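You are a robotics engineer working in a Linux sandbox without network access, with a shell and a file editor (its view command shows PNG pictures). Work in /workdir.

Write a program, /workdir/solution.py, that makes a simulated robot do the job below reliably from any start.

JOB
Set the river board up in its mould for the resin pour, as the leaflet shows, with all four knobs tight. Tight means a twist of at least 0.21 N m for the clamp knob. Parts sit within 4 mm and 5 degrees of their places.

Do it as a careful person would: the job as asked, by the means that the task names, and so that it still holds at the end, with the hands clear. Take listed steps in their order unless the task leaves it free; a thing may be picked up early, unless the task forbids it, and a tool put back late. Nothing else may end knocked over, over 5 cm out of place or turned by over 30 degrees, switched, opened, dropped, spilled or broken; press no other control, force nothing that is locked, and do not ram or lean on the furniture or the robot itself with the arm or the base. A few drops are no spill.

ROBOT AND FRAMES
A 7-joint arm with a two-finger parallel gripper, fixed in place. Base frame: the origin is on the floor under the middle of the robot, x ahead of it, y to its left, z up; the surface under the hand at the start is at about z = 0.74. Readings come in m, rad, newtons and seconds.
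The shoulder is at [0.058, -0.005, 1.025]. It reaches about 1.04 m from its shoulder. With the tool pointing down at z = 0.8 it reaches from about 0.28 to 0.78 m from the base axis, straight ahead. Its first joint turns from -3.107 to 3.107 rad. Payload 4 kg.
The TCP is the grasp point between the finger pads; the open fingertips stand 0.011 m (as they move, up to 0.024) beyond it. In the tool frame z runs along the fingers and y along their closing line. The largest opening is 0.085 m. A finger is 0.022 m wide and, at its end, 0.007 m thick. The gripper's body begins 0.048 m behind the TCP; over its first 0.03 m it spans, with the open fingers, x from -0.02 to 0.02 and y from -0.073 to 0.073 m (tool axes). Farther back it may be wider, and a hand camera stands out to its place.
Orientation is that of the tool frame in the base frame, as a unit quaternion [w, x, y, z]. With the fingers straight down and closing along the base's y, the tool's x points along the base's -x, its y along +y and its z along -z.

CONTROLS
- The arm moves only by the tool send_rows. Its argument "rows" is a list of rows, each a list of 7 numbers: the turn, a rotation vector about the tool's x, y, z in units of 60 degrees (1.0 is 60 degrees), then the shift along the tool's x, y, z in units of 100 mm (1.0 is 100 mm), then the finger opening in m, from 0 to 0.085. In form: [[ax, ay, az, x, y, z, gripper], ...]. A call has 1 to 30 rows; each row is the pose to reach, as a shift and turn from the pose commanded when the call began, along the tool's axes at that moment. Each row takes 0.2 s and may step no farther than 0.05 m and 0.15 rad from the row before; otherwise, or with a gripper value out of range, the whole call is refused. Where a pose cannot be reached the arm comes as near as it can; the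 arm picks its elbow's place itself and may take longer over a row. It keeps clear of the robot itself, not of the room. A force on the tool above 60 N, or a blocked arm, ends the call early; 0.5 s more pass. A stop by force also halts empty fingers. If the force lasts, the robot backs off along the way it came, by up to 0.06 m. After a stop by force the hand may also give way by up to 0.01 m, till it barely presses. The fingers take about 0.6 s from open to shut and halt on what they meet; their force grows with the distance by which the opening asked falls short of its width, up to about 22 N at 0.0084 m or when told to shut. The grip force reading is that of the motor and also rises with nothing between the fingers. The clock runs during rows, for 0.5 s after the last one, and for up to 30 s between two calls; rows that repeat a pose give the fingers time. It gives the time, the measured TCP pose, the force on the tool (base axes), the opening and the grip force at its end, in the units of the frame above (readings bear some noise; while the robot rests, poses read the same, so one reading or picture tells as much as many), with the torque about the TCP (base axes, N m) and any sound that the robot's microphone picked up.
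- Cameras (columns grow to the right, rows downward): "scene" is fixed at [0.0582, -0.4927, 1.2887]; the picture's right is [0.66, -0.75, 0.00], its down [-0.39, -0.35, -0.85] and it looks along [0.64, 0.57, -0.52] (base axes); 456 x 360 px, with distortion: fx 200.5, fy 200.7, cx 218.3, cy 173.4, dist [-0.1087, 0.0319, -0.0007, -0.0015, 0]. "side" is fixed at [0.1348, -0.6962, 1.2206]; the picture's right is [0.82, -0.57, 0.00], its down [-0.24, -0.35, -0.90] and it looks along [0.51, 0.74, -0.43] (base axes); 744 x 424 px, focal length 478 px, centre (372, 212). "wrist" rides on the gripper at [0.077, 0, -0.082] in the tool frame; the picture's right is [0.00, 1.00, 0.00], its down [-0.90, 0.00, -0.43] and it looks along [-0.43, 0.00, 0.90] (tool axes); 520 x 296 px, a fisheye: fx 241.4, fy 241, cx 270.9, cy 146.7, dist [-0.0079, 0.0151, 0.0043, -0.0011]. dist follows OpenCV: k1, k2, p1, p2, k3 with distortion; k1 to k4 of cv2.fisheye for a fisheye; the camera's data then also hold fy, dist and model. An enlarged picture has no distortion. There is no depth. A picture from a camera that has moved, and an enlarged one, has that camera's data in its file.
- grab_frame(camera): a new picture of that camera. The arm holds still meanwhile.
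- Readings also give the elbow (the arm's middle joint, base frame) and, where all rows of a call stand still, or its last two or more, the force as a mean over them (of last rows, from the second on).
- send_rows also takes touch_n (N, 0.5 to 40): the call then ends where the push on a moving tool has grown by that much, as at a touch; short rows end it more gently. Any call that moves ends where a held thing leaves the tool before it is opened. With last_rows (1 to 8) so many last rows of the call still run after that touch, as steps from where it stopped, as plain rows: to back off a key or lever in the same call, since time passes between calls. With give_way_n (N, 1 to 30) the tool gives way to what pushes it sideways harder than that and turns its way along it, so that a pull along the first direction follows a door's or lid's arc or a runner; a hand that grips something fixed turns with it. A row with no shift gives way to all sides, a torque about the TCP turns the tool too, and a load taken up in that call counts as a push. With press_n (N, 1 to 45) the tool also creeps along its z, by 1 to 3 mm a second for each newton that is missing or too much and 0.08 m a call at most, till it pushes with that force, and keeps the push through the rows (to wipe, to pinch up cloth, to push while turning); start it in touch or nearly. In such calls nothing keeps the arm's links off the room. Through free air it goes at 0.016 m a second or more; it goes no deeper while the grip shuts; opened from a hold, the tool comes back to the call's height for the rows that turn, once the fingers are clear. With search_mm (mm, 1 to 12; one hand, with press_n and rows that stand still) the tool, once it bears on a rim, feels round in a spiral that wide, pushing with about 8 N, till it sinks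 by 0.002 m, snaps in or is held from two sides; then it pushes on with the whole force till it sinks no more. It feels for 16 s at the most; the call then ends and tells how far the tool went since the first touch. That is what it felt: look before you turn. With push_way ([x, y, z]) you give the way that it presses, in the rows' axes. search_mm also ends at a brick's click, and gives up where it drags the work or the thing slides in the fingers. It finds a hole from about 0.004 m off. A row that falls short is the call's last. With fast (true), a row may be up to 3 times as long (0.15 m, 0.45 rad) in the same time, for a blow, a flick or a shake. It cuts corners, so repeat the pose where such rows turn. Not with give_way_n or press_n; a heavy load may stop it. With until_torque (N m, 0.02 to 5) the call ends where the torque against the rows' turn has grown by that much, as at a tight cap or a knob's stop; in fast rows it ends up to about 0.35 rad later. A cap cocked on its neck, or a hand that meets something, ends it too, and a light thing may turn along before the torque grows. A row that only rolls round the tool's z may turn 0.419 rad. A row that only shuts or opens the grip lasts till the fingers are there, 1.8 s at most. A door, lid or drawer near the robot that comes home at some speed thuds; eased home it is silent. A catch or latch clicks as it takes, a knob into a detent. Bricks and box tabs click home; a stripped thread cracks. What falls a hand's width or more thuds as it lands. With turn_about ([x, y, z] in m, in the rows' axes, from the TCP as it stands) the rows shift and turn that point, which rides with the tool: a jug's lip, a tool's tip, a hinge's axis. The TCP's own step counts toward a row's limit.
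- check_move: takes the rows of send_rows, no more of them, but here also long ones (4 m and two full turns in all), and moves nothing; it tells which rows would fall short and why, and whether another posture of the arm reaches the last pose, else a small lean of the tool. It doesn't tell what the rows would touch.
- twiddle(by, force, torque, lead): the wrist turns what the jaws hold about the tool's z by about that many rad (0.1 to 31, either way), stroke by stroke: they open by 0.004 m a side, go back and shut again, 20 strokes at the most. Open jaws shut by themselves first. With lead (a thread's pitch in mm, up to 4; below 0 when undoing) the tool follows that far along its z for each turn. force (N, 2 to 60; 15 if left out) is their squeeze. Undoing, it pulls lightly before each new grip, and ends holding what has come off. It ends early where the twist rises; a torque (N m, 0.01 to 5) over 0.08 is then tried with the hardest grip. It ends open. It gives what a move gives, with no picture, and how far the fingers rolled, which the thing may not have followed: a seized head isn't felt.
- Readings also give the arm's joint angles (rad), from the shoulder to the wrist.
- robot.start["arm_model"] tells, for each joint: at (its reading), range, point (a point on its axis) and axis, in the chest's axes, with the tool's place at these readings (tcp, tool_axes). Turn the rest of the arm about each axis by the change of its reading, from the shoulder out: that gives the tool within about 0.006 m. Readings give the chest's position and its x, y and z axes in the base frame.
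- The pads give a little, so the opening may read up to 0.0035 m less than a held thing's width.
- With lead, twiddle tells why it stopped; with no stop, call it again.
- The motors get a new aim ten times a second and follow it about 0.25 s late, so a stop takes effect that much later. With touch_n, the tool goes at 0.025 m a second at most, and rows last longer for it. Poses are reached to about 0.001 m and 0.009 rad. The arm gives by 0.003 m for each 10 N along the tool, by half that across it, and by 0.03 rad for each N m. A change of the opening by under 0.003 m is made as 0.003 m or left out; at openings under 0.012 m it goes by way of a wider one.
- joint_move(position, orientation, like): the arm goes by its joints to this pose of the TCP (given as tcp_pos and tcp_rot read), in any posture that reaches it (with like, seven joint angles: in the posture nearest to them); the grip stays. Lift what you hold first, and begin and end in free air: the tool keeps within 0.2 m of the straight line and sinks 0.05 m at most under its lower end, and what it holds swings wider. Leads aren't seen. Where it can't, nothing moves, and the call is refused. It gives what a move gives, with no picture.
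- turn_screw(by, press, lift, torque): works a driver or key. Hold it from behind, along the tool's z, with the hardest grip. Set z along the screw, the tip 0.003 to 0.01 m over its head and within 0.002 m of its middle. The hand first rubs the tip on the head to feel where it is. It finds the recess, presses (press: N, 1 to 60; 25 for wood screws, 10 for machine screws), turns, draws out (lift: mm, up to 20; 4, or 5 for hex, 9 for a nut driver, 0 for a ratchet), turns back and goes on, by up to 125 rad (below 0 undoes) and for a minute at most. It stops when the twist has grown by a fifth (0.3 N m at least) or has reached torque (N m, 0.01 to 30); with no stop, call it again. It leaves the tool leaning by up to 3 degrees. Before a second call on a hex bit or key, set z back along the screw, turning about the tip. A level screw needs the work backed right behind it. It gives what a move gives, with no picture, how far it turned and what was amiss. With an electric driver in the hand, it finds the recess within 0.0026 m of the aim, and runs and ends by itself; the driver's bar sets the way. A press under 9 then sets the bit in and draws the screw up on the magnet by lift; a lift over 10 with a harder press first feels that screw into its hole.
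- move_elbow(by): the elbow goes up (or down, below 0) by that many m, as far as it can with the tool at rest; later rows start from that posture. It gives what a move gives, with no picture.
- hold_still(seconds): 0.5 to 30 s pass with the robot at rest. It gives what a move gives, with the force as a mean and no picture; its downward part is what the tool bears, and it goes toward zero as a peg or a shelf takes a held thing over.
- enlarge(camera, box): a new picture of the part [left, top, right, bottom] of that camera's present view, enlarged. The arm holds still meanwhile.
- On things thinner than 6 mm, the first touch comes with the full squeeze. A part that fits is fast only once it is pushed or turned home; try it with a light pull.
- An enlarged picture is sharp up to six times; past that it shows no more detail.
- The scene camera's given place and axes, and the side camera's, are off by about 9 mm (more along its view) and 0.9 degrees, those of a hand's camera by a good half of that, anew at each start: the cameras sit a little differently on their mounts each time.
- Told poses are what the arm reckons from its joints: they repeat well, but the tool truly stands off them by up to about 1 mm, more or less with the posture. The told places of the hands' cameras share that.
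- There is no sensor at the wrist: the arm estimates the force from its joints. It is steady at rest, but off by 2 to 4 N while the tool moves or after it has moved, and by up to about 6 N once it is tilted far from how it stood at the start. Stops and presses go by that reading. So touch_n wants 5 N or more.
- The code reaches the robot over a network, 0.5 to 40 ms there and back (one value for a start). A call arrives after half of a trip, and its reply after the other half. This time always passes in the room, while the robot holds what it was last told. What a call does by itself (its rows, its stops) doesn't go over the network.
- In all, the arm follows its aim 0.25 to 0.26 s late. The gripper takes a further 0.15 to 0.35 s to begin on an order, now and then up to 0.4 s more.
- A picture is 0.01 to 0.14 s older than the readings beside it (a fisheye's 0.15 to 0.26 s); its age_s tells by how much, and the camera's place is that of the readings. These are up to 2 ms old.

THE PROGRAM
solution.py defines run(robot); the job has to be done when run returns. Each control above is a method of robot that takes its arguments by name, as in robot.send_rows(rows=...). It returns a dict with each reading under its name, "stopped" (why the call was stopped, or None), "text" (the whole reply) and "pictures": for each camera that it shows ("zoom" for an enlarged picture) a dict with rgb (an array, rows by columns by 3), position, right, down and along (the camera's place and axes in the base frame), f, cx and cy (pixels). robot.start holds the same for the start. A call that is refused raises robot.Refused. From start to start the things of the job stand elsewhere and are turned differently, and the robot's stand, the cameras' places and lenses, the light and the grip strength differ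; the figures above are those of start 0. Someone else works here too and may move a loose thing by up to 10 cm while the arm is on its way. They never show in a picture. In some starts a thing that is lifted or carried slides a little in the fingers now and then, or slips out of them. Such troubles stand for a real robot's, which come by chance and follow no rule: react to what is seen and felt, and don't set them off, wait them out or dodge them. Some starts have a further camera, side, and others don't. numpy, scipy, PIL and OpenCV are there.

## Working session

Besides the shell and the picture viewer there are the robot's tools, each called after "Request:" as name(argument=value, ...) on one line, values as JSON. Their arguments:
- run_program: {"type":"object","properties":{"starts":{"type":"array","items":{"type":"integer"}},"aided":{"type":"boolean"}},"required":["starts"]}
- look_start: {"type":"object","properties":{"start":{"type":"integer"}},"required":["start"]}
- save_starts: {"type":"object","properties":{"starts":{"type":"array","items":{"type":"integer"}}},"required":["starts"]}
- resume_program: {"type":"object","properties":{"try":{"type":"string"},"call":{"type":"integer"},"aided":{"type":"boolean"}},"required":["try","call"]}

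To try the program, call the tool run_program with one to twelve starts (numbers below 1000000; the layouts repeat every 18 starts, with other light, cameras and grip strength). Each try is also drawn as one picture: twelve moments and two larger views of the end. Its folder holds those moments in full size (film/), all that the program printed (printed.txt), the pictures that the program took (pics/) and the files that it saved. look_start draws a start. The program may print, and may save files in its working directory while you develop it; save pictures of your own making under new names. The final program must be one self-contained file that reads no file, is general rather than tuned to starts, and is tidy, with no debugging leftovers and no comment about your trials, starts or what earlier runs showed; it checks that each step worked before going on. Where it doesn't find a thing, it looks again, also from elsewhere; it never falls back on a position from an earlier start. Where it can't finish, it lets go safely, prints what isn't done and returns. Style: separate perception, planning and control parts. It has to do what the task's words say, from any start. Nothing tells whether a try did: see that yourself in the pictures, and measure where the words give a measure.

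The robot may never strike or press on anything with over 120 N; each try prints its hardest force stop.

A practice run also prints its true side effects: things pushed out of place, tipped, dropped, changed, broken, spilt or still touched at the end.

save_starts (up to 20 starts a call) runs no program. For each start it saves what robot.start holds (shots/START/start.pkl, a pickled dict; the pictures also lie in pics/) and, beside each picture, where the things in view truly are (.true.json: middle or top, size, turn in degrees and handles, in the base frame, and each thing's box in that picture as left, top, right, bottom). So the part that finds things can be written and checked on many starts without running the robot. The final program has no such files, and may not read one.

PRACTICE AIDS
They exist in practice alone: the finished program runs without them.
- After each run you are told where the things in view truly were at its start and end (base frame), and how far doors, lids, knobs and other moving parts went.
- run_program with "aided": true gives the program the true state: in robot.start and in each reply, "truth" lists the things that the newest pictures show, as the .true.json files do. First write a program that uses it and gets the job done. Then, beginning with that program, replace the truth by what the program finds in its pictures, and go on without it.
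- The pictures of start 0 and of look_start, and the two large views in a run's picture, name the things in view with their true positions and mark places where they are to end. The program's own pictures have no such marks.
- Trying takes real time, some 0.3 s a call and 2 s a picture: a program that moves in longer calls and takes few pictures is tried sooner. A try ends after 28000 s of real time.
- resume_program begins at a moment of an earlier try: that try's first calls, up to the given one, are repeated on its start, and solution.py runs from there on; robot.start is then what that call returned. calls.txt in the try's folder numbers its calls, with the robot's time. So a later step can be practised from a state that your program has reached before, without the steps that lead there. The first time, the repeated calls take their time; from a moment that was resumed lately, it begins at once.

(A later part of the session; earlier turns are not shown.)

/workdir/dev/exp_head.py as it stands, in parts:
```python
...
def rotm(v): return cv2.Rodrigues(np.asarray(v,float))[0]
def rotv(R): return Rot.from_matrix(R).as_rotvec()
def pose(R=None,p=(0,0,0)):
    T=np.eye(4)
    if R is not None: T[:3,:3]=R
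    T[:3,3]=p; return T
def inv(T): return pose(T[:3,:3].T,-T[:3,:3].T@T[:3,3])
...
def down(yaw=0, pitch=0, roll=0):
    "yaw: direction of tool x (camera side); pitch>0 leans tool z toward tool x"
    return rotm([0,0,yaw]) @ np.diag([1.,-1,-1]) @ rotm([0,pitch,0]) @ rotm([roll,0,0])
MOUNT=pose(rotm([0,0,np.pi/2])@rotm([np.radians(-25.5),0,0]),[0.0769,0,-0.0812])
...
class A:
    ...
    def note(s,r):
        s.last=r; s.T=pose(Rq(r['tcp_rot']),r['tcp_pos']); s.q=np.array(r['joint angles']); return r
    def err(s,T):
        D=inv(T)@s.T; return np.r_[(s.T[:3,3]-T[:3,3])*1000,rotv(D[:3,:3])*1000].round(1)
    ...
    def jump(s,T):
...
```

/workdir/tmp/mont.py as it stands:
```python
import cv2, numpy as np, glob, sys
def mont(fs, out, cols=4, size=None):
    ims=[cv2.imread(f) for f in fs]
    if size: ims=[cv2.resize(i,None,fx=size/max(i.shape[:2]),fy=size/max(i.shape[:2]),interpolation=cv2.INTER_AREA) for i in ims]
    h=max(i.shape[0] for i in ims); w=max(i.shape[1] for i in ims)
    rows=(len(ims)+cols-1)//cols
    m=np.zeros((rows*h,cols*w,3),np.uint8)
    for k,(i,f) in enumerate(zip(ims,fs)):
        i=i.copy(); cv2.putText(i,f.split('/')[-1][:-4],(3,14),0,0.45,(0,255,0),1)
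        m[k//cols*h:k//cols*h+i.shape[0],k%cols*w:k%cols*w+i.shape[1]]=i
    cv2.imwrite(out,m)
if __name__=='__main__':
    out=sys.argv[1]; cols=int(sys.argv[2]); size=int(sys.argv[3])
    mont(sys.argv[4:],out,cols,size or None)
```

```bash
cd /workdir; python3 - <<'EOF'
exec(open('dev/exp_head.py').read())
log=pickle.load(open('runs/006_start6/log.pkl','rb'))
for l in log:
    c=l['pic']; Tc=pose(np.array([c['right'],c['down'],c['along']]).T,c['position'])@inv(MOUNT)
    print(l['tag'],l['C'][:3,3],((Tc[:3,3]-l['C'][:3,3])*1000).round(2),(rotv(Tc[:3,:3]@l['C'][:3,:3].T)*1000).round(2),((l['T'][:3,3]-l['C'][:3,3])*1000).round(2),(rotv(l['T'][:3,:3]@l['C'][:3,:3].T)*1000).round(2))
EOF
python3 tmp/mont.py tmp/m.png 4 0 $(ls runs/006_start6/pics/*zoom.png | head -12);python3 tmp/mont.py tmp/m2.png 4 0 $(ls runs/006_start6/pics/*zoom.png | tail -n +13| head -12)
```

```text
slabs [0.3951 0.355  0.9706] [0.26 0.08 0.27] [-3.48 -0.58  1.56] [-0.2   0.3   0.43] [-2.23  0.56  1.74]
slab [0.3101 0.307  0.8706] [0.21 0.08 0.34] [-3.44 -1.09  1.41] [-0.3   0.    0.13] [-2.23  0.56  1.74]
slab [0.3651 0.307  0.8706] [ 0.48 -0.52 -0.35] [-3.6  -0.9   1.32] [ 0.2  -0.5  -0.27] [-2.23  0.56  1.74]
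slab [0.4251 0.307  0.8706] [ 0.36 -0.13  0.27] [-3.53 -0.58  1.52] [ 0.1  -0.1   0.33] [-2.23  0.56  1.74]
slab [0.4801 0.307  0.8706] [ 0.57 -0.46 -0.15] [-4.15 -0.8   0.98] [ 0.4  -0.4   0.03] [-2.23  0.56  1.74]
slab [0.3101 0.402  0.8706] [ 0.2  -0.26  0.04] [-3.7  -1.    1.84] [-0.4  -0.1  -0.17] [-2.23  0.56  1.74]
slab [0.3651 0.402  0.8706] [ 0.52 -0.34 -0.21] [-3.83 -0.17  1.09] [ 0.1  -0.2  -0.37] [-2.23  0.56  1.74]
slab [0.4251 0.402  0.8706] [ 0.45 -0.04 -0.13] [-3.69 -0.49  1.48] [ 0.   -0.1   0.03] [-2.23  0.56  1.74]
slab [0.4801 0.402  0.8706] [ 0.48  0.3  -0.24] [-3.3  -0.78  1.34] [0.   0.4  0.13] [-2.23  0.56  1.74]
walls [0.3951 0.487  0.9906] [-0.1   0.01  0.04] [-3.2  -1.    1.33] [-0.4  -0.3  -0.07] [-2.23  0.56  1.74]
wall [0.2801 0.463  0.8706] [0.63 0.08 0.63] [-3.49 -1.29  1.46] [ 0.1  -0.4   0.63] [-2.23  0.56  1.74]
wall [0.5101 0.463  0.8706] [0.97 0.51 0.26] [-3.19 -0.68  1.48] [0.4  0.2  0.13] [-2.23  0.56  1.74]
stud [0.3471 0.177  0.8826] [ 0.61 -0.37  0.44] [-3.06 -1.09  1.27] [ 0.1  -0.5   0.43] [-2.23  0.56  1.74]
stud [0.5031 0.177  0.8826] [ 0.65  0.22 -0.13] [-3.4  -0.49  0.9 ] [ 0.1  -0.1  -0.27] [-2.23  0.56  1.74]
stud [ 0.5031 -0.017   0.8826] [0.6  0.17 0.34] [-3.4  -1.    1.81] [ 0.5  -0.3   0.23] [-2.23  0.56  1.74]
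stud [ 0.3471 -0.017   0.8826] [ 0.55  0.37 -0.08] [-3.71 -1.49  1.23] [ 0.2   0.3  -0.07] [-2.23 -1.67  1.74]
stud [ 0.4086 -0.017   0.893 ] [0.93 0.37 0.02] [-1.58 -3.78  4.48] [ 0.47 -0.1   0.22] [-0.83 -1.91  4.39]
bars [ 0.4551 -0.155   0.9166] [ 0.78 -0.35 -0.53] [1.27 1.26 3.11] [ 0.4  -0.5  -0.17] [3.72 2.55 2.47]
bar [ 0.3771 -0.128   0.8266] [0.79 0.34 0.47] [1.43 1.16 3.69] [0.3  0.4  0.33] [3.72 2.55 2.47]
bar [ 0.5331 -0.128   0.8266] [0.62 0.25 0.01] [1.41 1.89 3.54] [ 0.3   0.1  -0.07] [3.72 4.53 2.47]
key [ 0.2841 -0.238   0.8606] [ 0.16  0.24 -0.19] [-2.22 -1.6   2.5 ] [-0.4   0.1  -0.07] [-0.24  0.56  1.98]
short [ 0.4751 -0.293   0.8906] [ 0.57  0.06 -0.34] [-1.96 -0.68  2.63] [ 0.1  -0.1  -0.47] [-0.24  0.56  1.98]
small [ 0.3451 -0.33    0.9426] [ 0.54  0.36 -0.07] [-2.88 -1.39  3.01] [ 0.1   0.4  -0.17] [-0.49  0.56  3.97]
step [ 0.3551 -0.33    0.9426] [ 1.09 -0.11  0.26] [-2.63 -0.88  2.98] [0.8  0.1  0.33] [-0.24  0.56  1.98]
step [ 0.3561 -0.33    0.9426] [ 0.89 -0.01  0.06] [-2.6  -0.88  2.74] [ 0.7  -0.5   0.23] [-0.49  0.56  3.97]
step [ 0.3566 -0.33    0.9426] [ 0.31 -0.09  0.04] [-2.51 -1.09  2.63] [ 0.2  -0.5   0.23] [-0.49  0.56  3.97]
step [ 0.3569 -0.33    0.9426] [ 0.01 -0.1   0.04] [-2.61 -1.09  2.64] [-0.1  -0.5   0.23] [-0.49  0.56  3.97]
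step [ 0.3566 -0.33    0.9426] [ 0.31 -0.09  0.04] [-2.56 -1.09  2.63] [ 0.2  -0.5   0.23] [-0.49  0.56  3.97]
step [ 0.3561 -0.33    0.9426] [ 0.81 -0.1   0.04] [-2.61 -1.09  2.64] [ 0.7  -0.5   0.23] [-0.49  0.56  3.97]
step [ 0.3551 -0.33    0.9426] [0.43 0.09 0.13] [-2.71 -1.29  2.7 ] [0.   0.   0.13] [-2.23  0.56  1.74]
step [ 0.3451 -0.33    0.9426] [0.6  0.61 0.14] [-2.5  -1.    2.73] [0.2  0.4  0.03] [-0.24  0.56  1.98]
```

View /workdir/tmp/m.png

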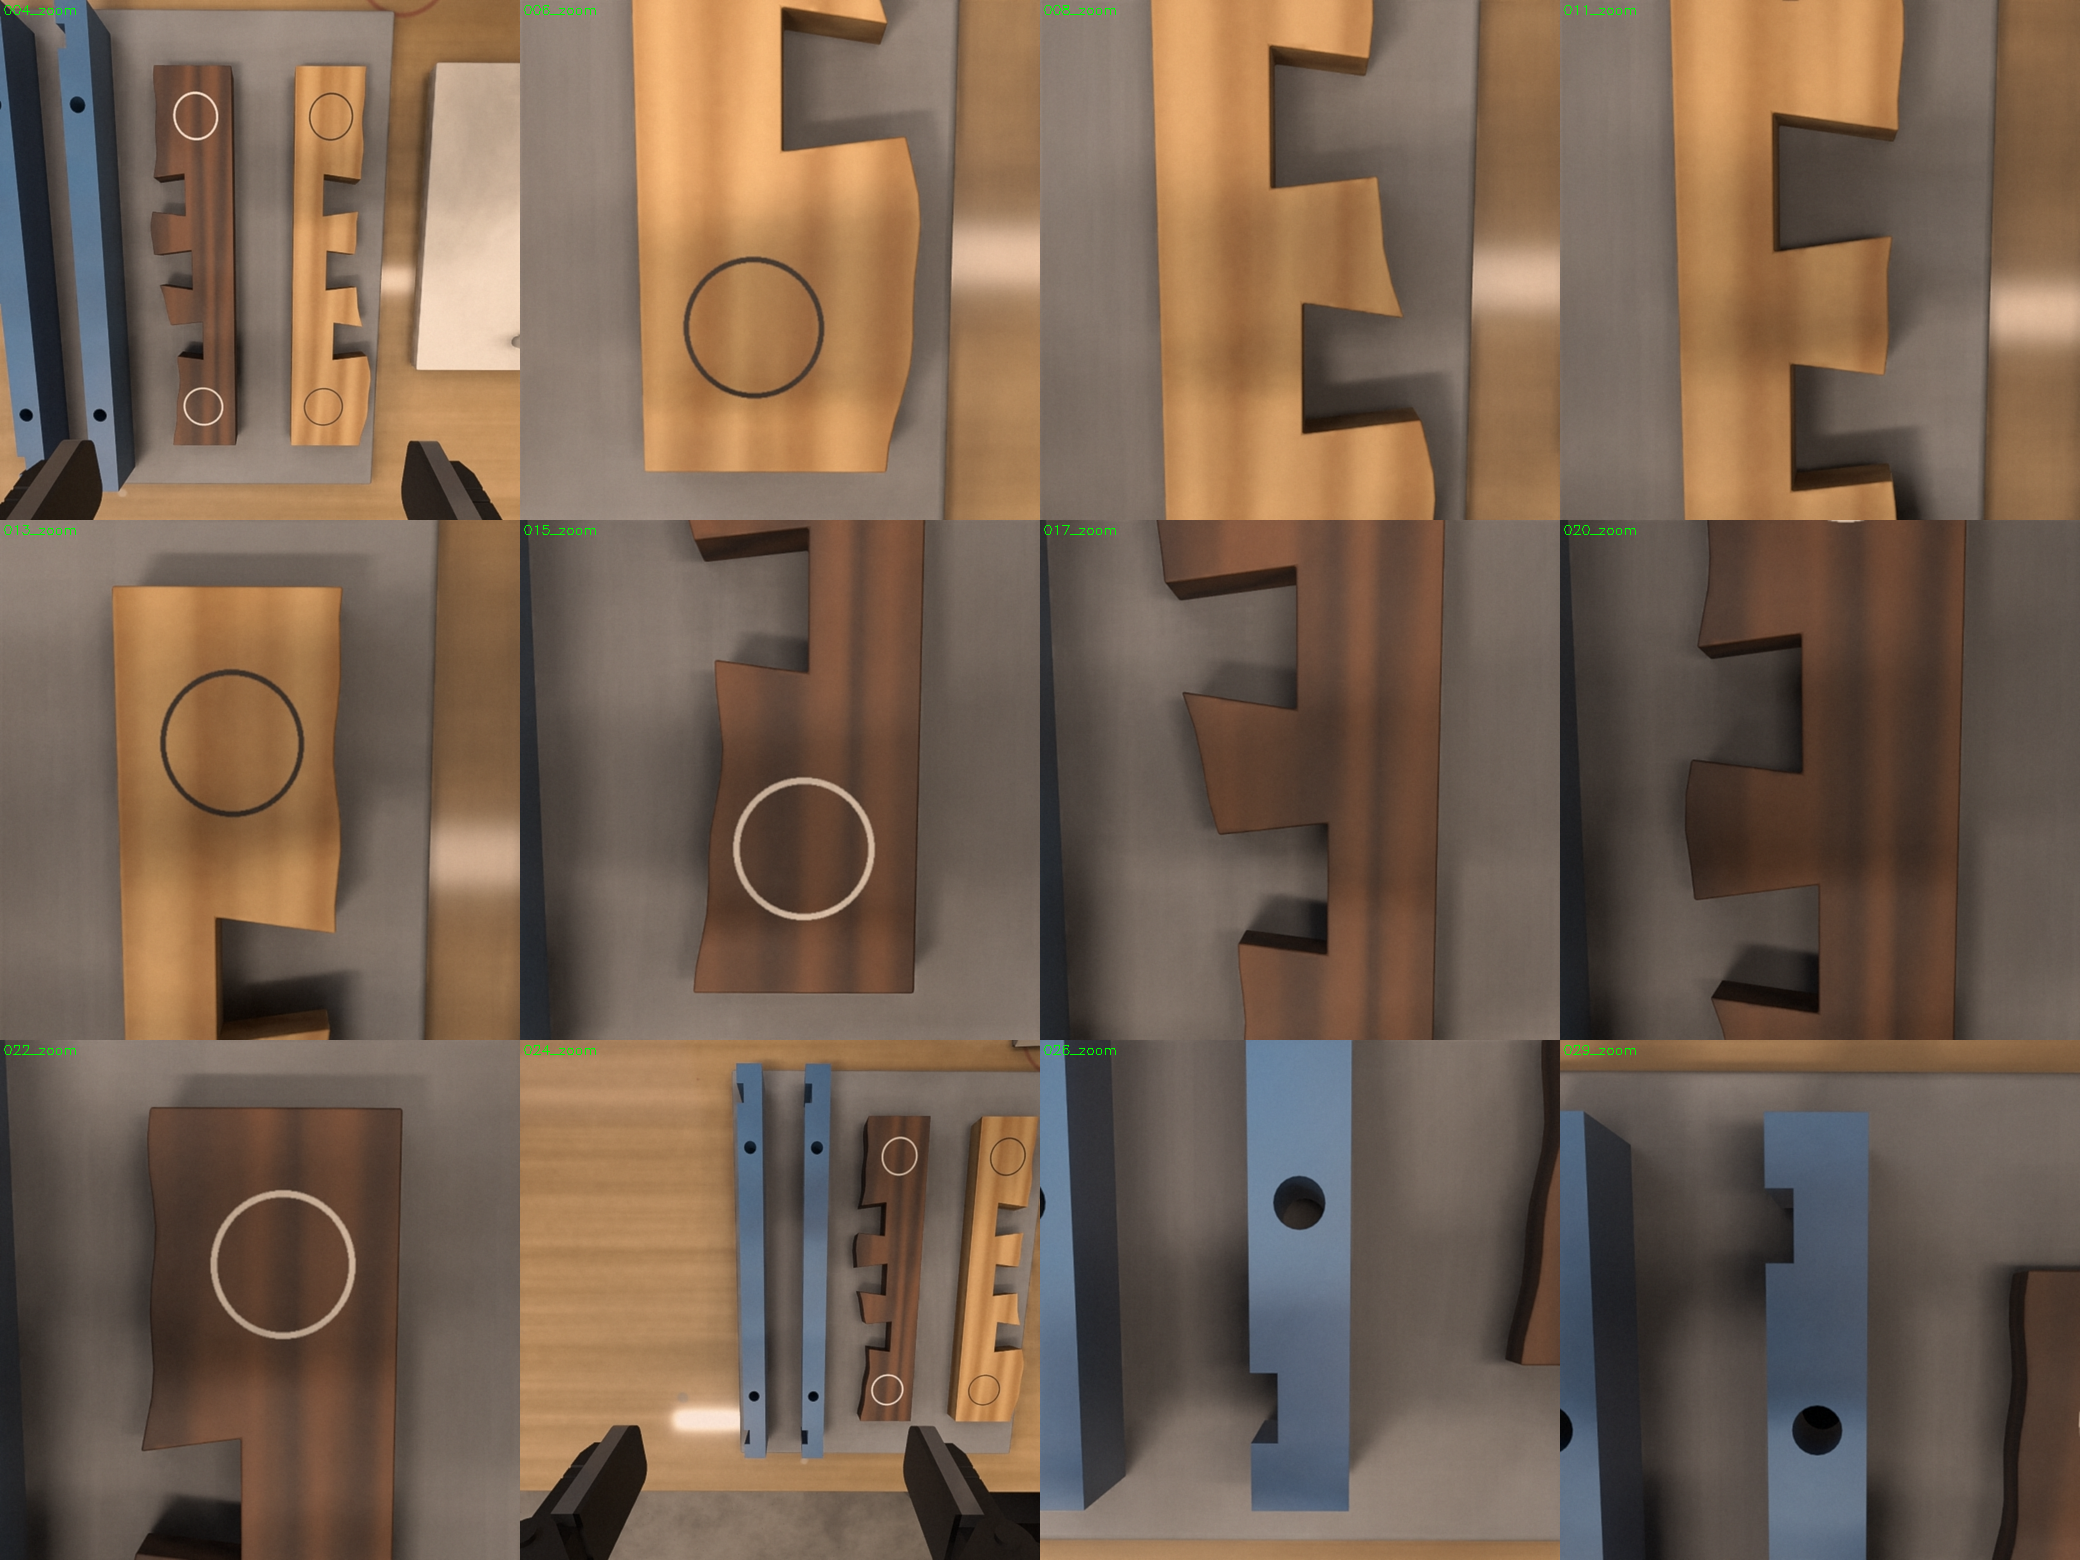

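View /workdir/tmp/m2.png

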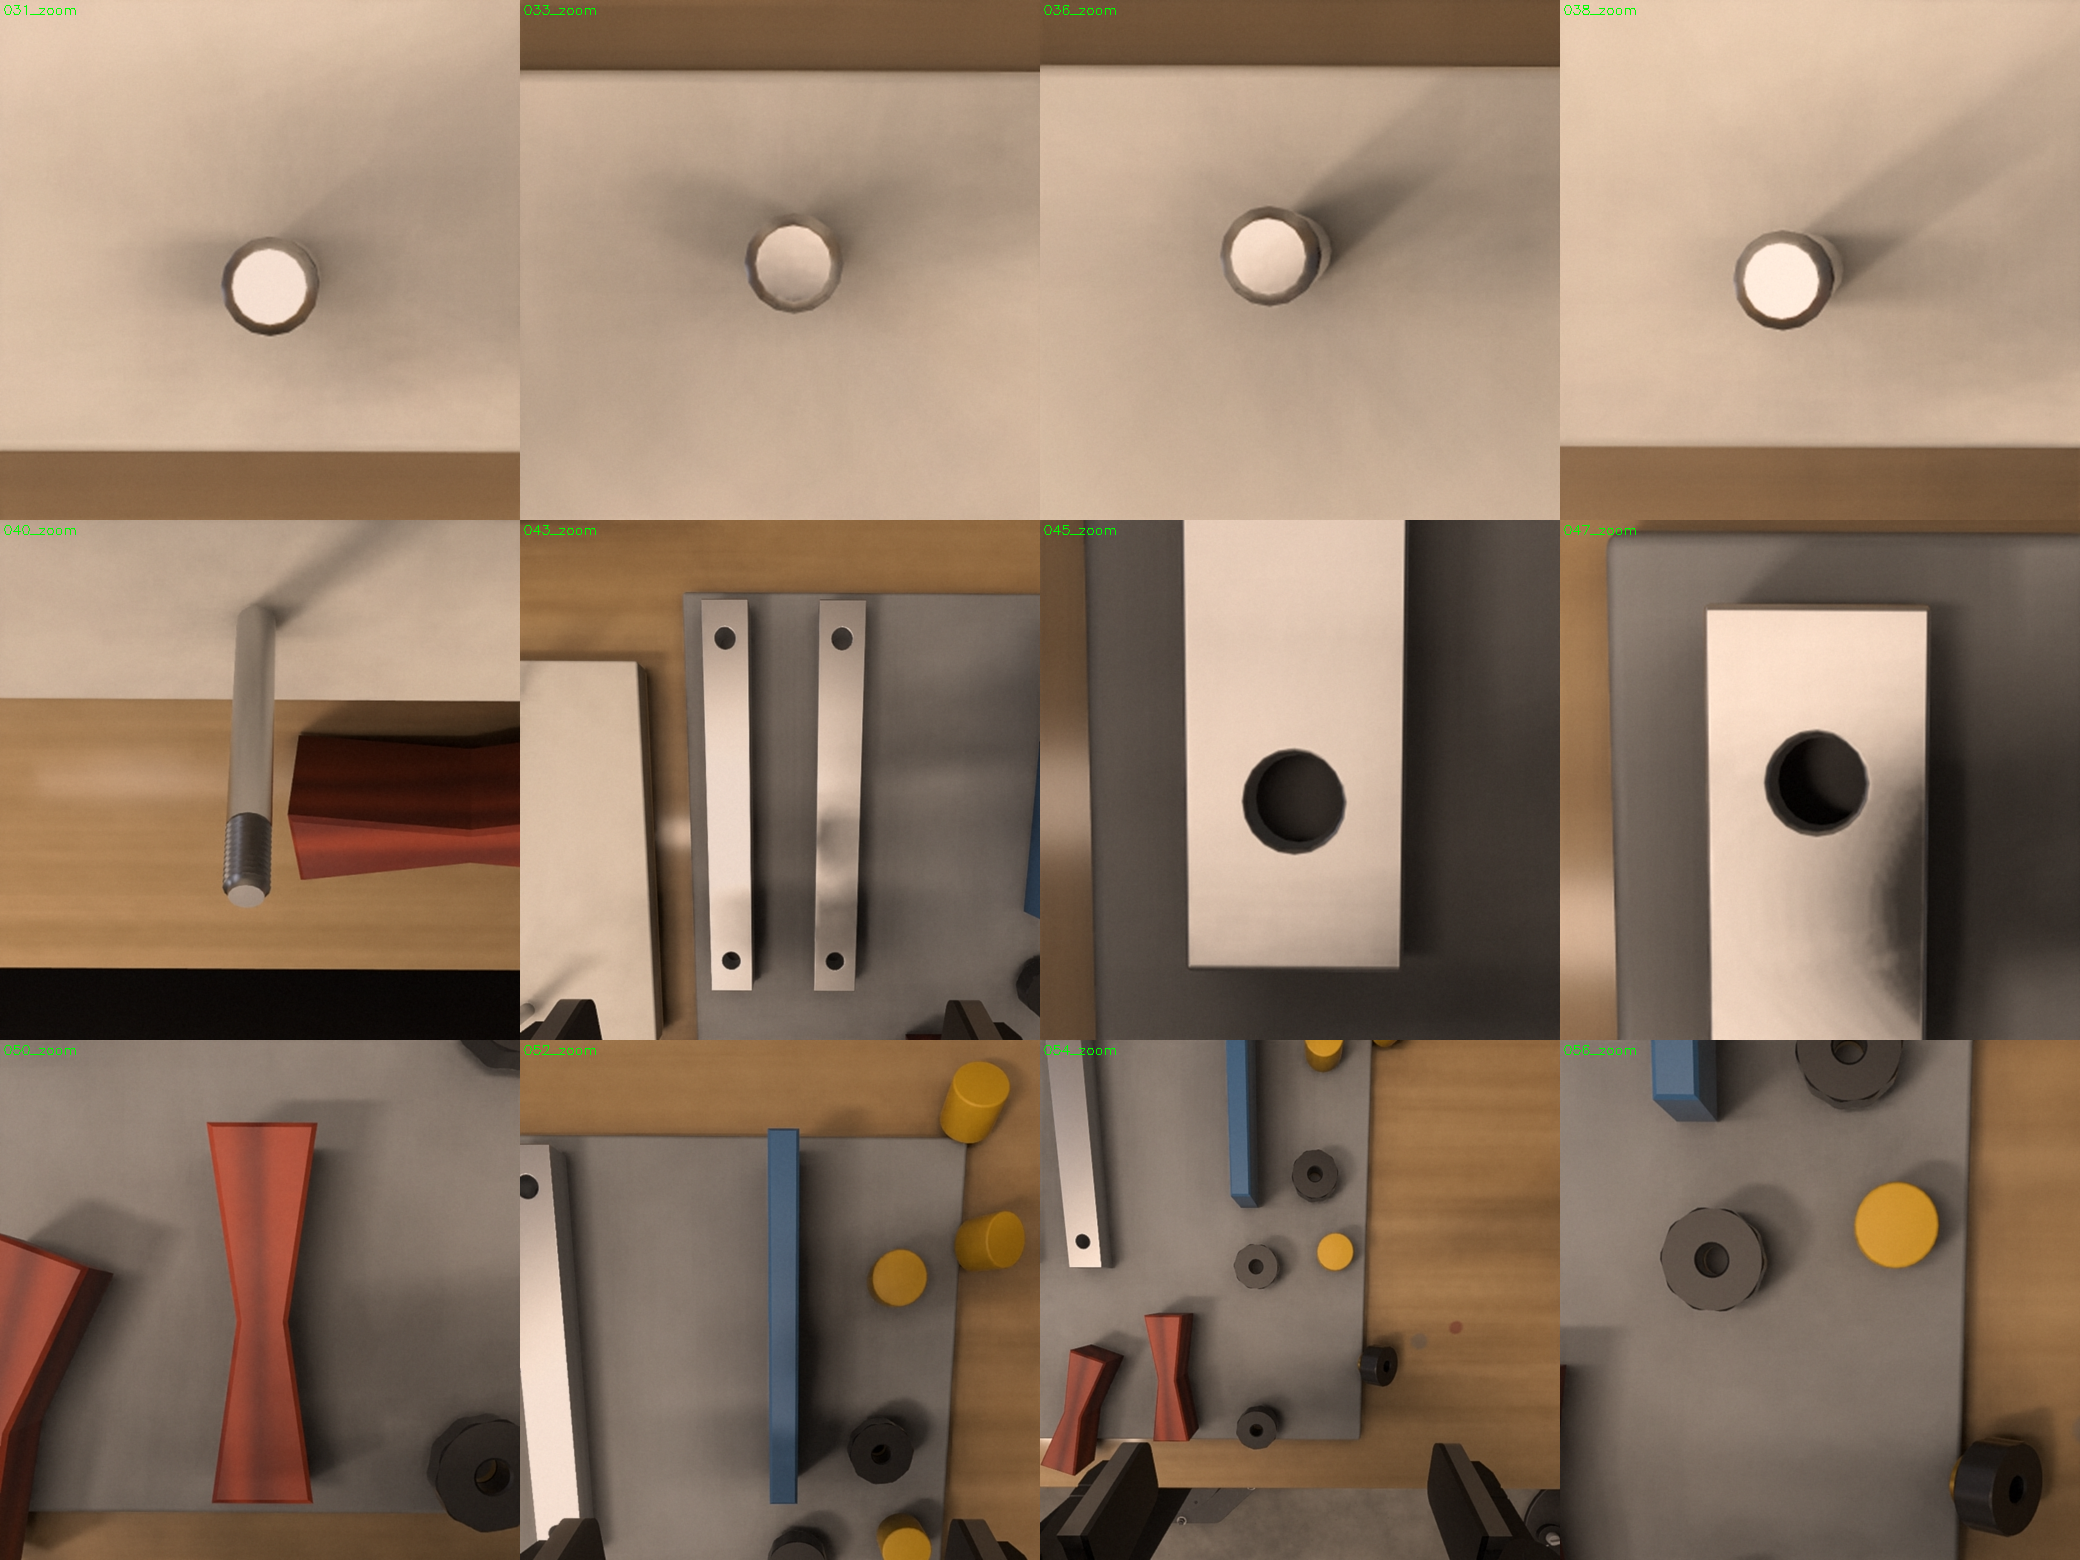

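```bash
cd /workdir; cat > dev/an4.py <<'EOF'
exec(open('dev/exp_head.py').read())
from scipy.optimize import least_squares
from scipy.ndimage import map_coordinates
log=pickle.load(open('runs/006_start6/log.pkl','rb'))
def ex(v): return pose(rotm(v[3:]),v[:3])
CAL=ex(np.array([4.8,0.3,-10.7,7.4,3.3,-7.0])*1e-3)
def camT(c): return pose(Rot.from_matrix(np.array([c['right'],c['down'],c['along']]).T).as_matrix(),c['position'])@CAL
def pj(c,Tc,P):
    X=(P-Tc[:3,3])@Tc[:3,:3]; return X[...,:2]/X[...,2:]*c['f']+[c['cx'],c['cy']]
def ortho(c,z,x0,x1,y0,y1,res):
    xs=np.arange(x0,x1,res); ys=np.arange(y1,y0,-res)
    P=np.stack(np.broadcast_arrays(xs[None],ys[:,None],z),-1)
    u=(pj(c,camT(c),P)-0.5).astype(np.float32)
    return cv2.remap(c['rgb'],u[...,0],u[...,1],cv2.INTER_CUBIC)[...,::-1]
if __name__=='__main__':
    o=ortho(log[0]['pic'],0.7715,0.31,0.59,0.27,0.44,0.00015)
    cv2.imwrite('tmp/m.png',o)
EOF
python3 dev/an4.py
cat dev/exp_head.py > solution.py; cat >> solution.py <<'EOF'
def run(robot):
    a=A(robot); t0=time.time()
    T=pose(down(0.3),[0.5,0.0,0.95]); a.jump(T)
    out=[]
    rng=np.random.default_rng(0)
    def step(d,rv,tag,n=1):
        T=a.C@pose(rotm(rv),d); D=inv(a.C)@T
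        rows=[[float(x) for x in list(np.array(rv)*k/n/np.radians(60))+list(np.array(d)*10*k/n)+[0.085]] for k in list(range(1,n+1))+[n]]
        a.note(robot.send_rows(rows=rows)); a.C=T
        print(tag,np.array(d)*1000,np.array(rv)*1000,'err',a.err(T),a.T[:3,3],a.q)
    for i in range(12): step([0.0002,0,0],[0,0,0],'x')
    for i in range(8): step([-0.0004,0,0],[0,0,0],'x')
    for i in range(6): step([0,0.0007,0],[0,0,0],'y')
    for i in range(6): step([0,0.0013,0],[0,0,0],'y')
    for i in range(6): step([0,0,0.00525],[0,0,0],'z')
    for i in range(14): step([0,0,0],[0,0,0.002],'rz')
    for i in range(6): step([0,0,0],[0,0,0.0125],'rz')
    for i in range(10): step([0,0,0],[0,0.002,0],'ry')
    for i in range(6): step([0,0,0],[0,0.0125,0],'ry')
    print(time.time()-t0)
EOF
```

```text
(no output)
```

Request:
run_program(starts=[6,7])

```text
start 6: the program ran to its end; ended at 75 s after 75 calls; force stops 0; side effects: none; picture: runs/007_start6/film.png
truly, at the start (base frame, m): mould base middle [0.48, 0.08, 0.785], turned -90.0 degrees; long mould wall middle [0.45, 0.512, 0.768], turned 0.0 degrees; short mould wall middle [0.726, -0.219, 0.76], turned 13.0 degrees; hold-down bar middle [0.51, -0.128, 0.756], turned -90.0 degrees; long mould wall middle [0.45, 0.463, 0.768], turned 0.0 degrees; short mould wall middle [0.53, -0.293, 0.768], turned -90.0 degrees; hold-down bar middle [0.51, -0.183, 0.756], turned -90.0 degrees; dark wood slab middle [0.45, 0.402, 0.758], turned 0.0 degrees; pale wood slab middle [0.45, 0.307, 0.758], turned 0.0 degrees; bow-tie key middle [0.347, -0.068, 0.759], turned -172.0 degrees; bow-tie key middle [0.314, -0.171, 0.763], turned 70.0 degrees; bow-tie key middle [0.339, -0.238, 0.763],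 turned -90.0 degrees; pressure pad middle [0.626, -0.374, 0.754], turned 63.0 degrees; pressure pad middle [0.569, -0.385, 0.754], turned 9.0 degrees; pressure pad middle [0.552, -0.343, 0.758], turned 99.0 degrees; pressure pad middle [0.425, -0.352, 0.758], turned -90.0 degrees
truly, at the end (base frame, m): mould base middle [0.48, 0.08, 0.785], turned -90.0 degrees; long mould wall middle [0.45, 0.512, 0.768], turned 0.0 degrees; short mould wall middle [0.726, -0.219, 0.76], turned 13.0 degrees; hold-down bar middle [0.51, -0.128, 0.756], turned -90.0 degrees; long mould wall middle [0.45, 0.463, 0.768], turned 0.0 degrees; short mould wall middle [0.53, -0.293, 0.768], turned -90.0 degrees; hold-down bar middle [0.51, -0.183, 0.756], turned -90.0 degrees; dark wood slab middle [0.45, 0.402, 0.758], turned 0.0 degrees; pale wood slab middle [0.45, 0.307, 0.758], turned 0.0 degrees; bow-tie key middle [0.347, -0.068, 0.759], turned -172.0 degrees; bow-tie key middle [0.314, -0.171, 0.763], turned 70.0 degrees; bow-tie key middle [0.339, -0.238, 0.763], turned -90.0 degrees; pressure pad middle [0.626, -0.374, 0.754], turned 63.0 degrees; pressure pad middle [0.569, -0.385, 0.754], turned 9.0 degrees; pressure pad middle [0.552, -0.343, 0.758], turned 99.0 degrees; pressure pad middle [0.425, -0.352, 0.758], turned -90.0 degrees
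18]
rz [0 0 0] [ 0.   0.  12.5] err [ 0.1  0.1  0.1  0.2 -2.   1.2] [ 0.5029 -0.0116  0.9186] [-0.077  0.452 -0.068  1.712  0.037  0.979  0.204]
rz [0 0 0] [ 0.   0.  12.5] err [ 0.1  0.   0.1  0.2 -2.  -3.3] [ 0.5029 -0.0117  0.9186] [-0.075  0.452 -0.066  1.712  0.035  0.979  0.197]
ry [0 0 0] [0. 2. 0.] err [ 0.1  0.   0.1  0.2 -4.  -3.3] [ 0.5029 -0.0117  0.9186] [-0.075  0.452 -0.066  1.712  0.035  0.979  0.197]
ry [0 0 0] [0. 2. 0.] err [ 0.1  0.   0.1  0.2 -6.  -3.3] [ 0.5029 -0.0117  0.9186] [-0.075  0.452 -0.066  1.712  0.035  0.979  0.197]
ry [0 0 0] [0. 2. 0.] err [ 0.   0.   0.1 -2.8  1.8 -3.3] [ 0.5028 -0.0117  0.9186] [-0.075  0.447 -0.066  1.723  0.037  0.967  0.195]
ry [0 0 0] [0. 2. 0.] err [ 0.   0.   0.1 -2.8 -0.2 -3.3] [ 0.5028 -0.0117  0.9186] [-0.075  0.447 -0.066  1.723  0.037  0.967  0.195]
ry [0 0 0] [0. 2. 0.] err [ 0.   0.   0.1 -2.8 -2.2 -3.3] [ 0.5028 -0.0117  0.9186] [-0.075  0.447 -0.066  1.723  0.037  0.967  0.195]
ry [0 0 0] [0. 2. 0.] err [ 0.   0.   0.1 -2.8 -4.2 -3.3] [ 0.5028 -0.0117  0.9186] [-0.075  0.447 -0.066  1.723  0.037  0.967  0.195]
ry [0 0 0] [0. 2. 0.] err [ 0.   0.3 -0.2  0.8 -1.9 -3.3] [ 0.5028 -0.0114  0.9183] [-0.08   0.443 -0.068  1.728  0.031  0.958  0.201]
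ry [0 0 0] [0. 2. 0.] err [ 0.   0.3 -0.3  0.8 -3.9 -3.3] [ 0.5028 -0.0114  0.9182] [-0.08   0.443 -0.068  1.728  0.031  0.958  0.201]
ry [0 0 0] [0. 2. 0.] err [ 0.   0.3 -0.2  0.8 -5.9 -3.3] [ 0.5028 -0.0114  0.9183] [-0.08   0.443 -0.068  1.728  0.031  0.958  0.201]
ry [0 0 0] [0. 2. 0.] err [-0.1  0.3 -0.2 -4.1  1.7 -3.4] [ 0.5027 -0.0114  0.9183] [-0.079  0.438 -0.068  1.738  0.033  0.946  0.199]
ry [0 0 0] [ 0.  12.5  0. ] err [-0.2  0.2 -0.1  0.9 -0.3 -3.3] [ 0.5026 -0.0115  0.9184] [-0.087  0.433 -0.072  1.749  0.026  0.932  0.208]
ry [0 0 0] [ 0.  12.5  0. ] err [-0.3  0.3  0.1  0.1 -4.8 -3.3] [ 0.5025 -0.0114  0.9186] [-0.086  0.426 -0.072  1.758  0.026  0.918  0.206]
ry [0 0 0] [ 0.  12.5  0. ] err [ 0.5  0.5 -0.7  0.6 -1.2 -3.3] [ 0.5033 -0.0112  0.9178] [-0.091  0.421 -0.073  1.772  0.023  0.897  0.211]
ry [0 0 0] [ 0.  12.5  0. ] err [ 0.5  0.2 -0.9  3.   2.7 -3.4] [ 0.5033 -0.0115  0.9176] [-0.099  0.412 -0.077  1.787  0.016  0.874  0.22 ]
ry [0 0 0] [ 0.  12.5  0. ] err [ 0.3  0.3 -0.8  0.2 -2.1 -3.5] [ 0.5031 -0.0114  0.9177] [-0.098  0.407 -0.077  1.796  0.017  0.862  0.22 ]
ry [0 0 0] [ 0.  12.5  0. ] err [ 0.1  0.1  0.2  4.5  3.9 -3.3] [ 0.5029 -0.0116  0.9187] [-0.108  0.396 -0.082  1.812  0.009  0.841  0.229]
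64.42185807228088

start 7: the program ran to its end; ended at 77 s after 75 calls; force stops 0; side effects: none; picture: runs/007_start7/film.png
truly, at the start (base frame, m): mould base middle [0.492, 0.084, 0.785], turned -91.0 degrees; long mould wall middle [0.45, 0.512, 0.768], turned 0.0 degrees; short mould wall middle [0.591, -0.261, 0.768], turned -92.0 degrees; hold-down bar middle [0.503, -0.126, 0.756], turned -91.0 degrees; long mould wall middle [0.45, 0.463, 0.768], turned 0.0 degrees; short mould wall middle [0.521, -0.291, 0.768], turned -91.0 degrees; hold-down bar middle [0.502, -0.181, 0.756], turned -91.0 degrees; dark wood slab middle [0.45, 0.402, 0.758], turned 0.0 degrees; pale wood slab middle [0.45, 0.307, 0.758], turned 0.0 degrees; bow-tie key middle [0.305, -0.095, 0.762], turned 140.0 degrees; bow-tie key middle [0.331, -0.179, 0.763], turned -91.0 degrees; bow-tie key middle [0.383, -0.227, 0.763], turned 101.0 degrees; pressure pad middle [0.58, -0.35, 0.758], turned -91.0 degrees; pressure pad middle [0.525, -0.35, 0.758], turned -91.0 degrees; pressure pad middle [0.47, -0.349, 0.758], turned -91.0 degrees; pressure pad middle [0.411, -0.367, 0.758], turned 153.0 degrees
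truly, at the end (base frame, m): mould base middle [0.492, 0.084, 0.785], turned -91.0 degrees; long mould wall middle [0.45, 0.512, 0.768], turned 0.0 degrees; short mould wall middle [0.591, -0.261, 0.768], turned -92.0 degrees; hold-down bar middle [0.503, -0.126, 0.756], turned -91.0 degrees; long mould wall middle [0.45, 0.463, 0.768], turned 0.0 degrees; short mould wall middle [0.521, -0.291, 0.768], turned -91.0 degrees; hold-down bar middle [0.502, -0.181, 0.756], turned -91.0 degrees; dark wood slab middle [0.45, 0.402, 0.758], turned 0.0 degrees; pale wood slab middle [0.45, 0.307, 0.758], turned 0.0 degrees; bow-tie key middle [0.305, -0.095, 0.762], turned 140.0 degrees; bow-tie key middle [0.331, -0.179, 0.763], turned -91.0 degrees; bow-tie key middle [0.383, -0.227, 0.763], turned 101.0 degrees; pressure pad middle [0.58, -0.35, 0.758], turned -91.0 degrees; pressure pad middle [0.525, -0.35, 0.758], turned -91.0 degrees; pressure pad middle [0.47, -0.349, 0.758], turned -91.0 degrees; pressure pad middle [0.411, -0.367, 0.758], turned 153.0 degrees
36]
rz [0 0 0] [ 0.   0.  12.5] err [-0.2  0.  -0.  -1.8 -2.2 -1. ] [ 0.5026 -0.0117  0.9185] [-0.049  0.45  -0.03   1.714  0.017  0.979  0.223]
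rz [0 0 0] [ 0.   0.  12.5] err [-0.2  0.  -0.  -1.8 -2.2 -5.3] [ 0.5026 -0.0117  0.9185] [-0.047  0.45  -0.026  1.714  0.017  0.979  0.215]
ry [0 0 0] [0. 2. 0.] err [-0.2 -0.1 -0.  -1.8 -4.2 -5.3] [ 0.5026 -0.0118  0.9185] [-0.047  0.45  -0.026  1.714  0.017  0.979  0.215]
ry [0 0 0] [0. 2. 0.] err [-0.2 -0.1 -0.  -1.8 -6.2 -5.3] [ 0.5026 -0.0118  0.9185] [-0.047  0.45  -0.026  1.714  0.017  0.979  0.215]
ry [0 0 0] [0. 2. 0.] err [ 0.   0.  -0.2 -4.8  1.6  2.6] [ 0.5028 -0.0117  0.9183] [-0.045  0.445 -0.024  1.724  0.016  0.965  0.208]
ry [0 0 0] [0. 2. 0.] err [ 0.   0.  -0.4 -4.8 -0.4  2.6] [ 0.5028 -0.0117  0.9181] [-0.047  0.445 -0.024  1.724  0.016  0.965  0.208]
ry [0 0 0] [0. 2. 0.] err [ 0.   0.  -0.3 -4.8 -2.4  2.6] [ 0.5028 -0.0117  0.9182] [-0.047  0.445 -0.024  1.724  0.016  0.965  0.208]
ry [0 0 0] [0. 2. 0.] err [ 0.   0.  -0.3 -4.8 -4.4  2.6] [ 0.5028 -0.0117  0.9182] [-0.047  0.445 -0.024  1.724  0.016  0.965  0.208]
ry [0 0 0] [0. 2. 0.] err [ 0.   0.  -0.3 -4.8 -6.4  2.6] [ 0.5028 -0.0117  0.9182] [-0.047  0.445 -0.024  1.724  0.016  0.965  0.208]
ry [0 0 0] [0. 2. 0.] err [-0.2  0.  -0.3 -3.5 -0.3 -5.4] [ 0.5026 -0.0117  0.9182] [-0.049  0.44  -0.028  1.733  0.016  0.953  0.216]
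ry [0 0 0] [0. 2. 0.] err [-0.1  0.  -0.3 -3.5 -2.3 -5.4] [ 0.5027 -0.0117  0.9182] [-0.049  0.44  -0.028  1.733  0.016  0.953  0.216]
ry [0 0 0] [0. 2. 0.] err [-0.1  0.  -0.3 -3.5 -4.3 -5.4] [ 0.5027 -0.0117  0.9182] [-0.049  0.44  -0.028  1.733  0.016  0.953  0.216]
ry [0 0 0] [ 0.  12.5  0. ] err [-0.1  0.3 -0.6 -1.2 -0.5  2.6] [ 0.5027 -0.0114  0.9179] [-0.054  0.431 -0.03   1.747  0.007  0.932  0.218]
ry [0 0 0] [ 0.  12.5  0. ] err [-0.1  0.4 -0.7 -2.4 -1.   0.6] [ 0.5027 -0.0113  0.9178] [-0.056  0.424 -0.031  1.763  0.007  0.911  0.22 ]
ry [0 0 0] [ 0.  12.5  0. ] err [-0.3  0.4 -0.6 -3.1 -5.6  0.6] [ 0.5025 -0.0113  0.9179] [-0.058  0.419 -0.031  1.772  0.005  0.899  0.22 ]
ry [0 0 0] [ 0.  12.5  0. ] err [-0.2 -0.5 -0.1  3.2 -1.4  2.8] [ 0.5026 -0.0122  0.9184] [-0.072  0.41  -0.037  1.784 -0.005  0.881  0.236]
ry [0 0 0] [ 0.  12.5  0. ] err [-0.2 -0.6  0.3  1.8  0.1  2.5] [ 0.5026 -0.0123  0.9188] [-0.073  0.401 -0.038  1.798 -0.009  0.864  0.239]
ry [0 0 0] [ 0.  12.5  0. ] err [-0.2 -0.4 -0.7  0.6 -0.4  2.5] [ 0.5026 -0.0121  0.9178] [-0.075  0.396 -0.038  1.813 -0.01   0.84   0.241]
66.31102180480957
```

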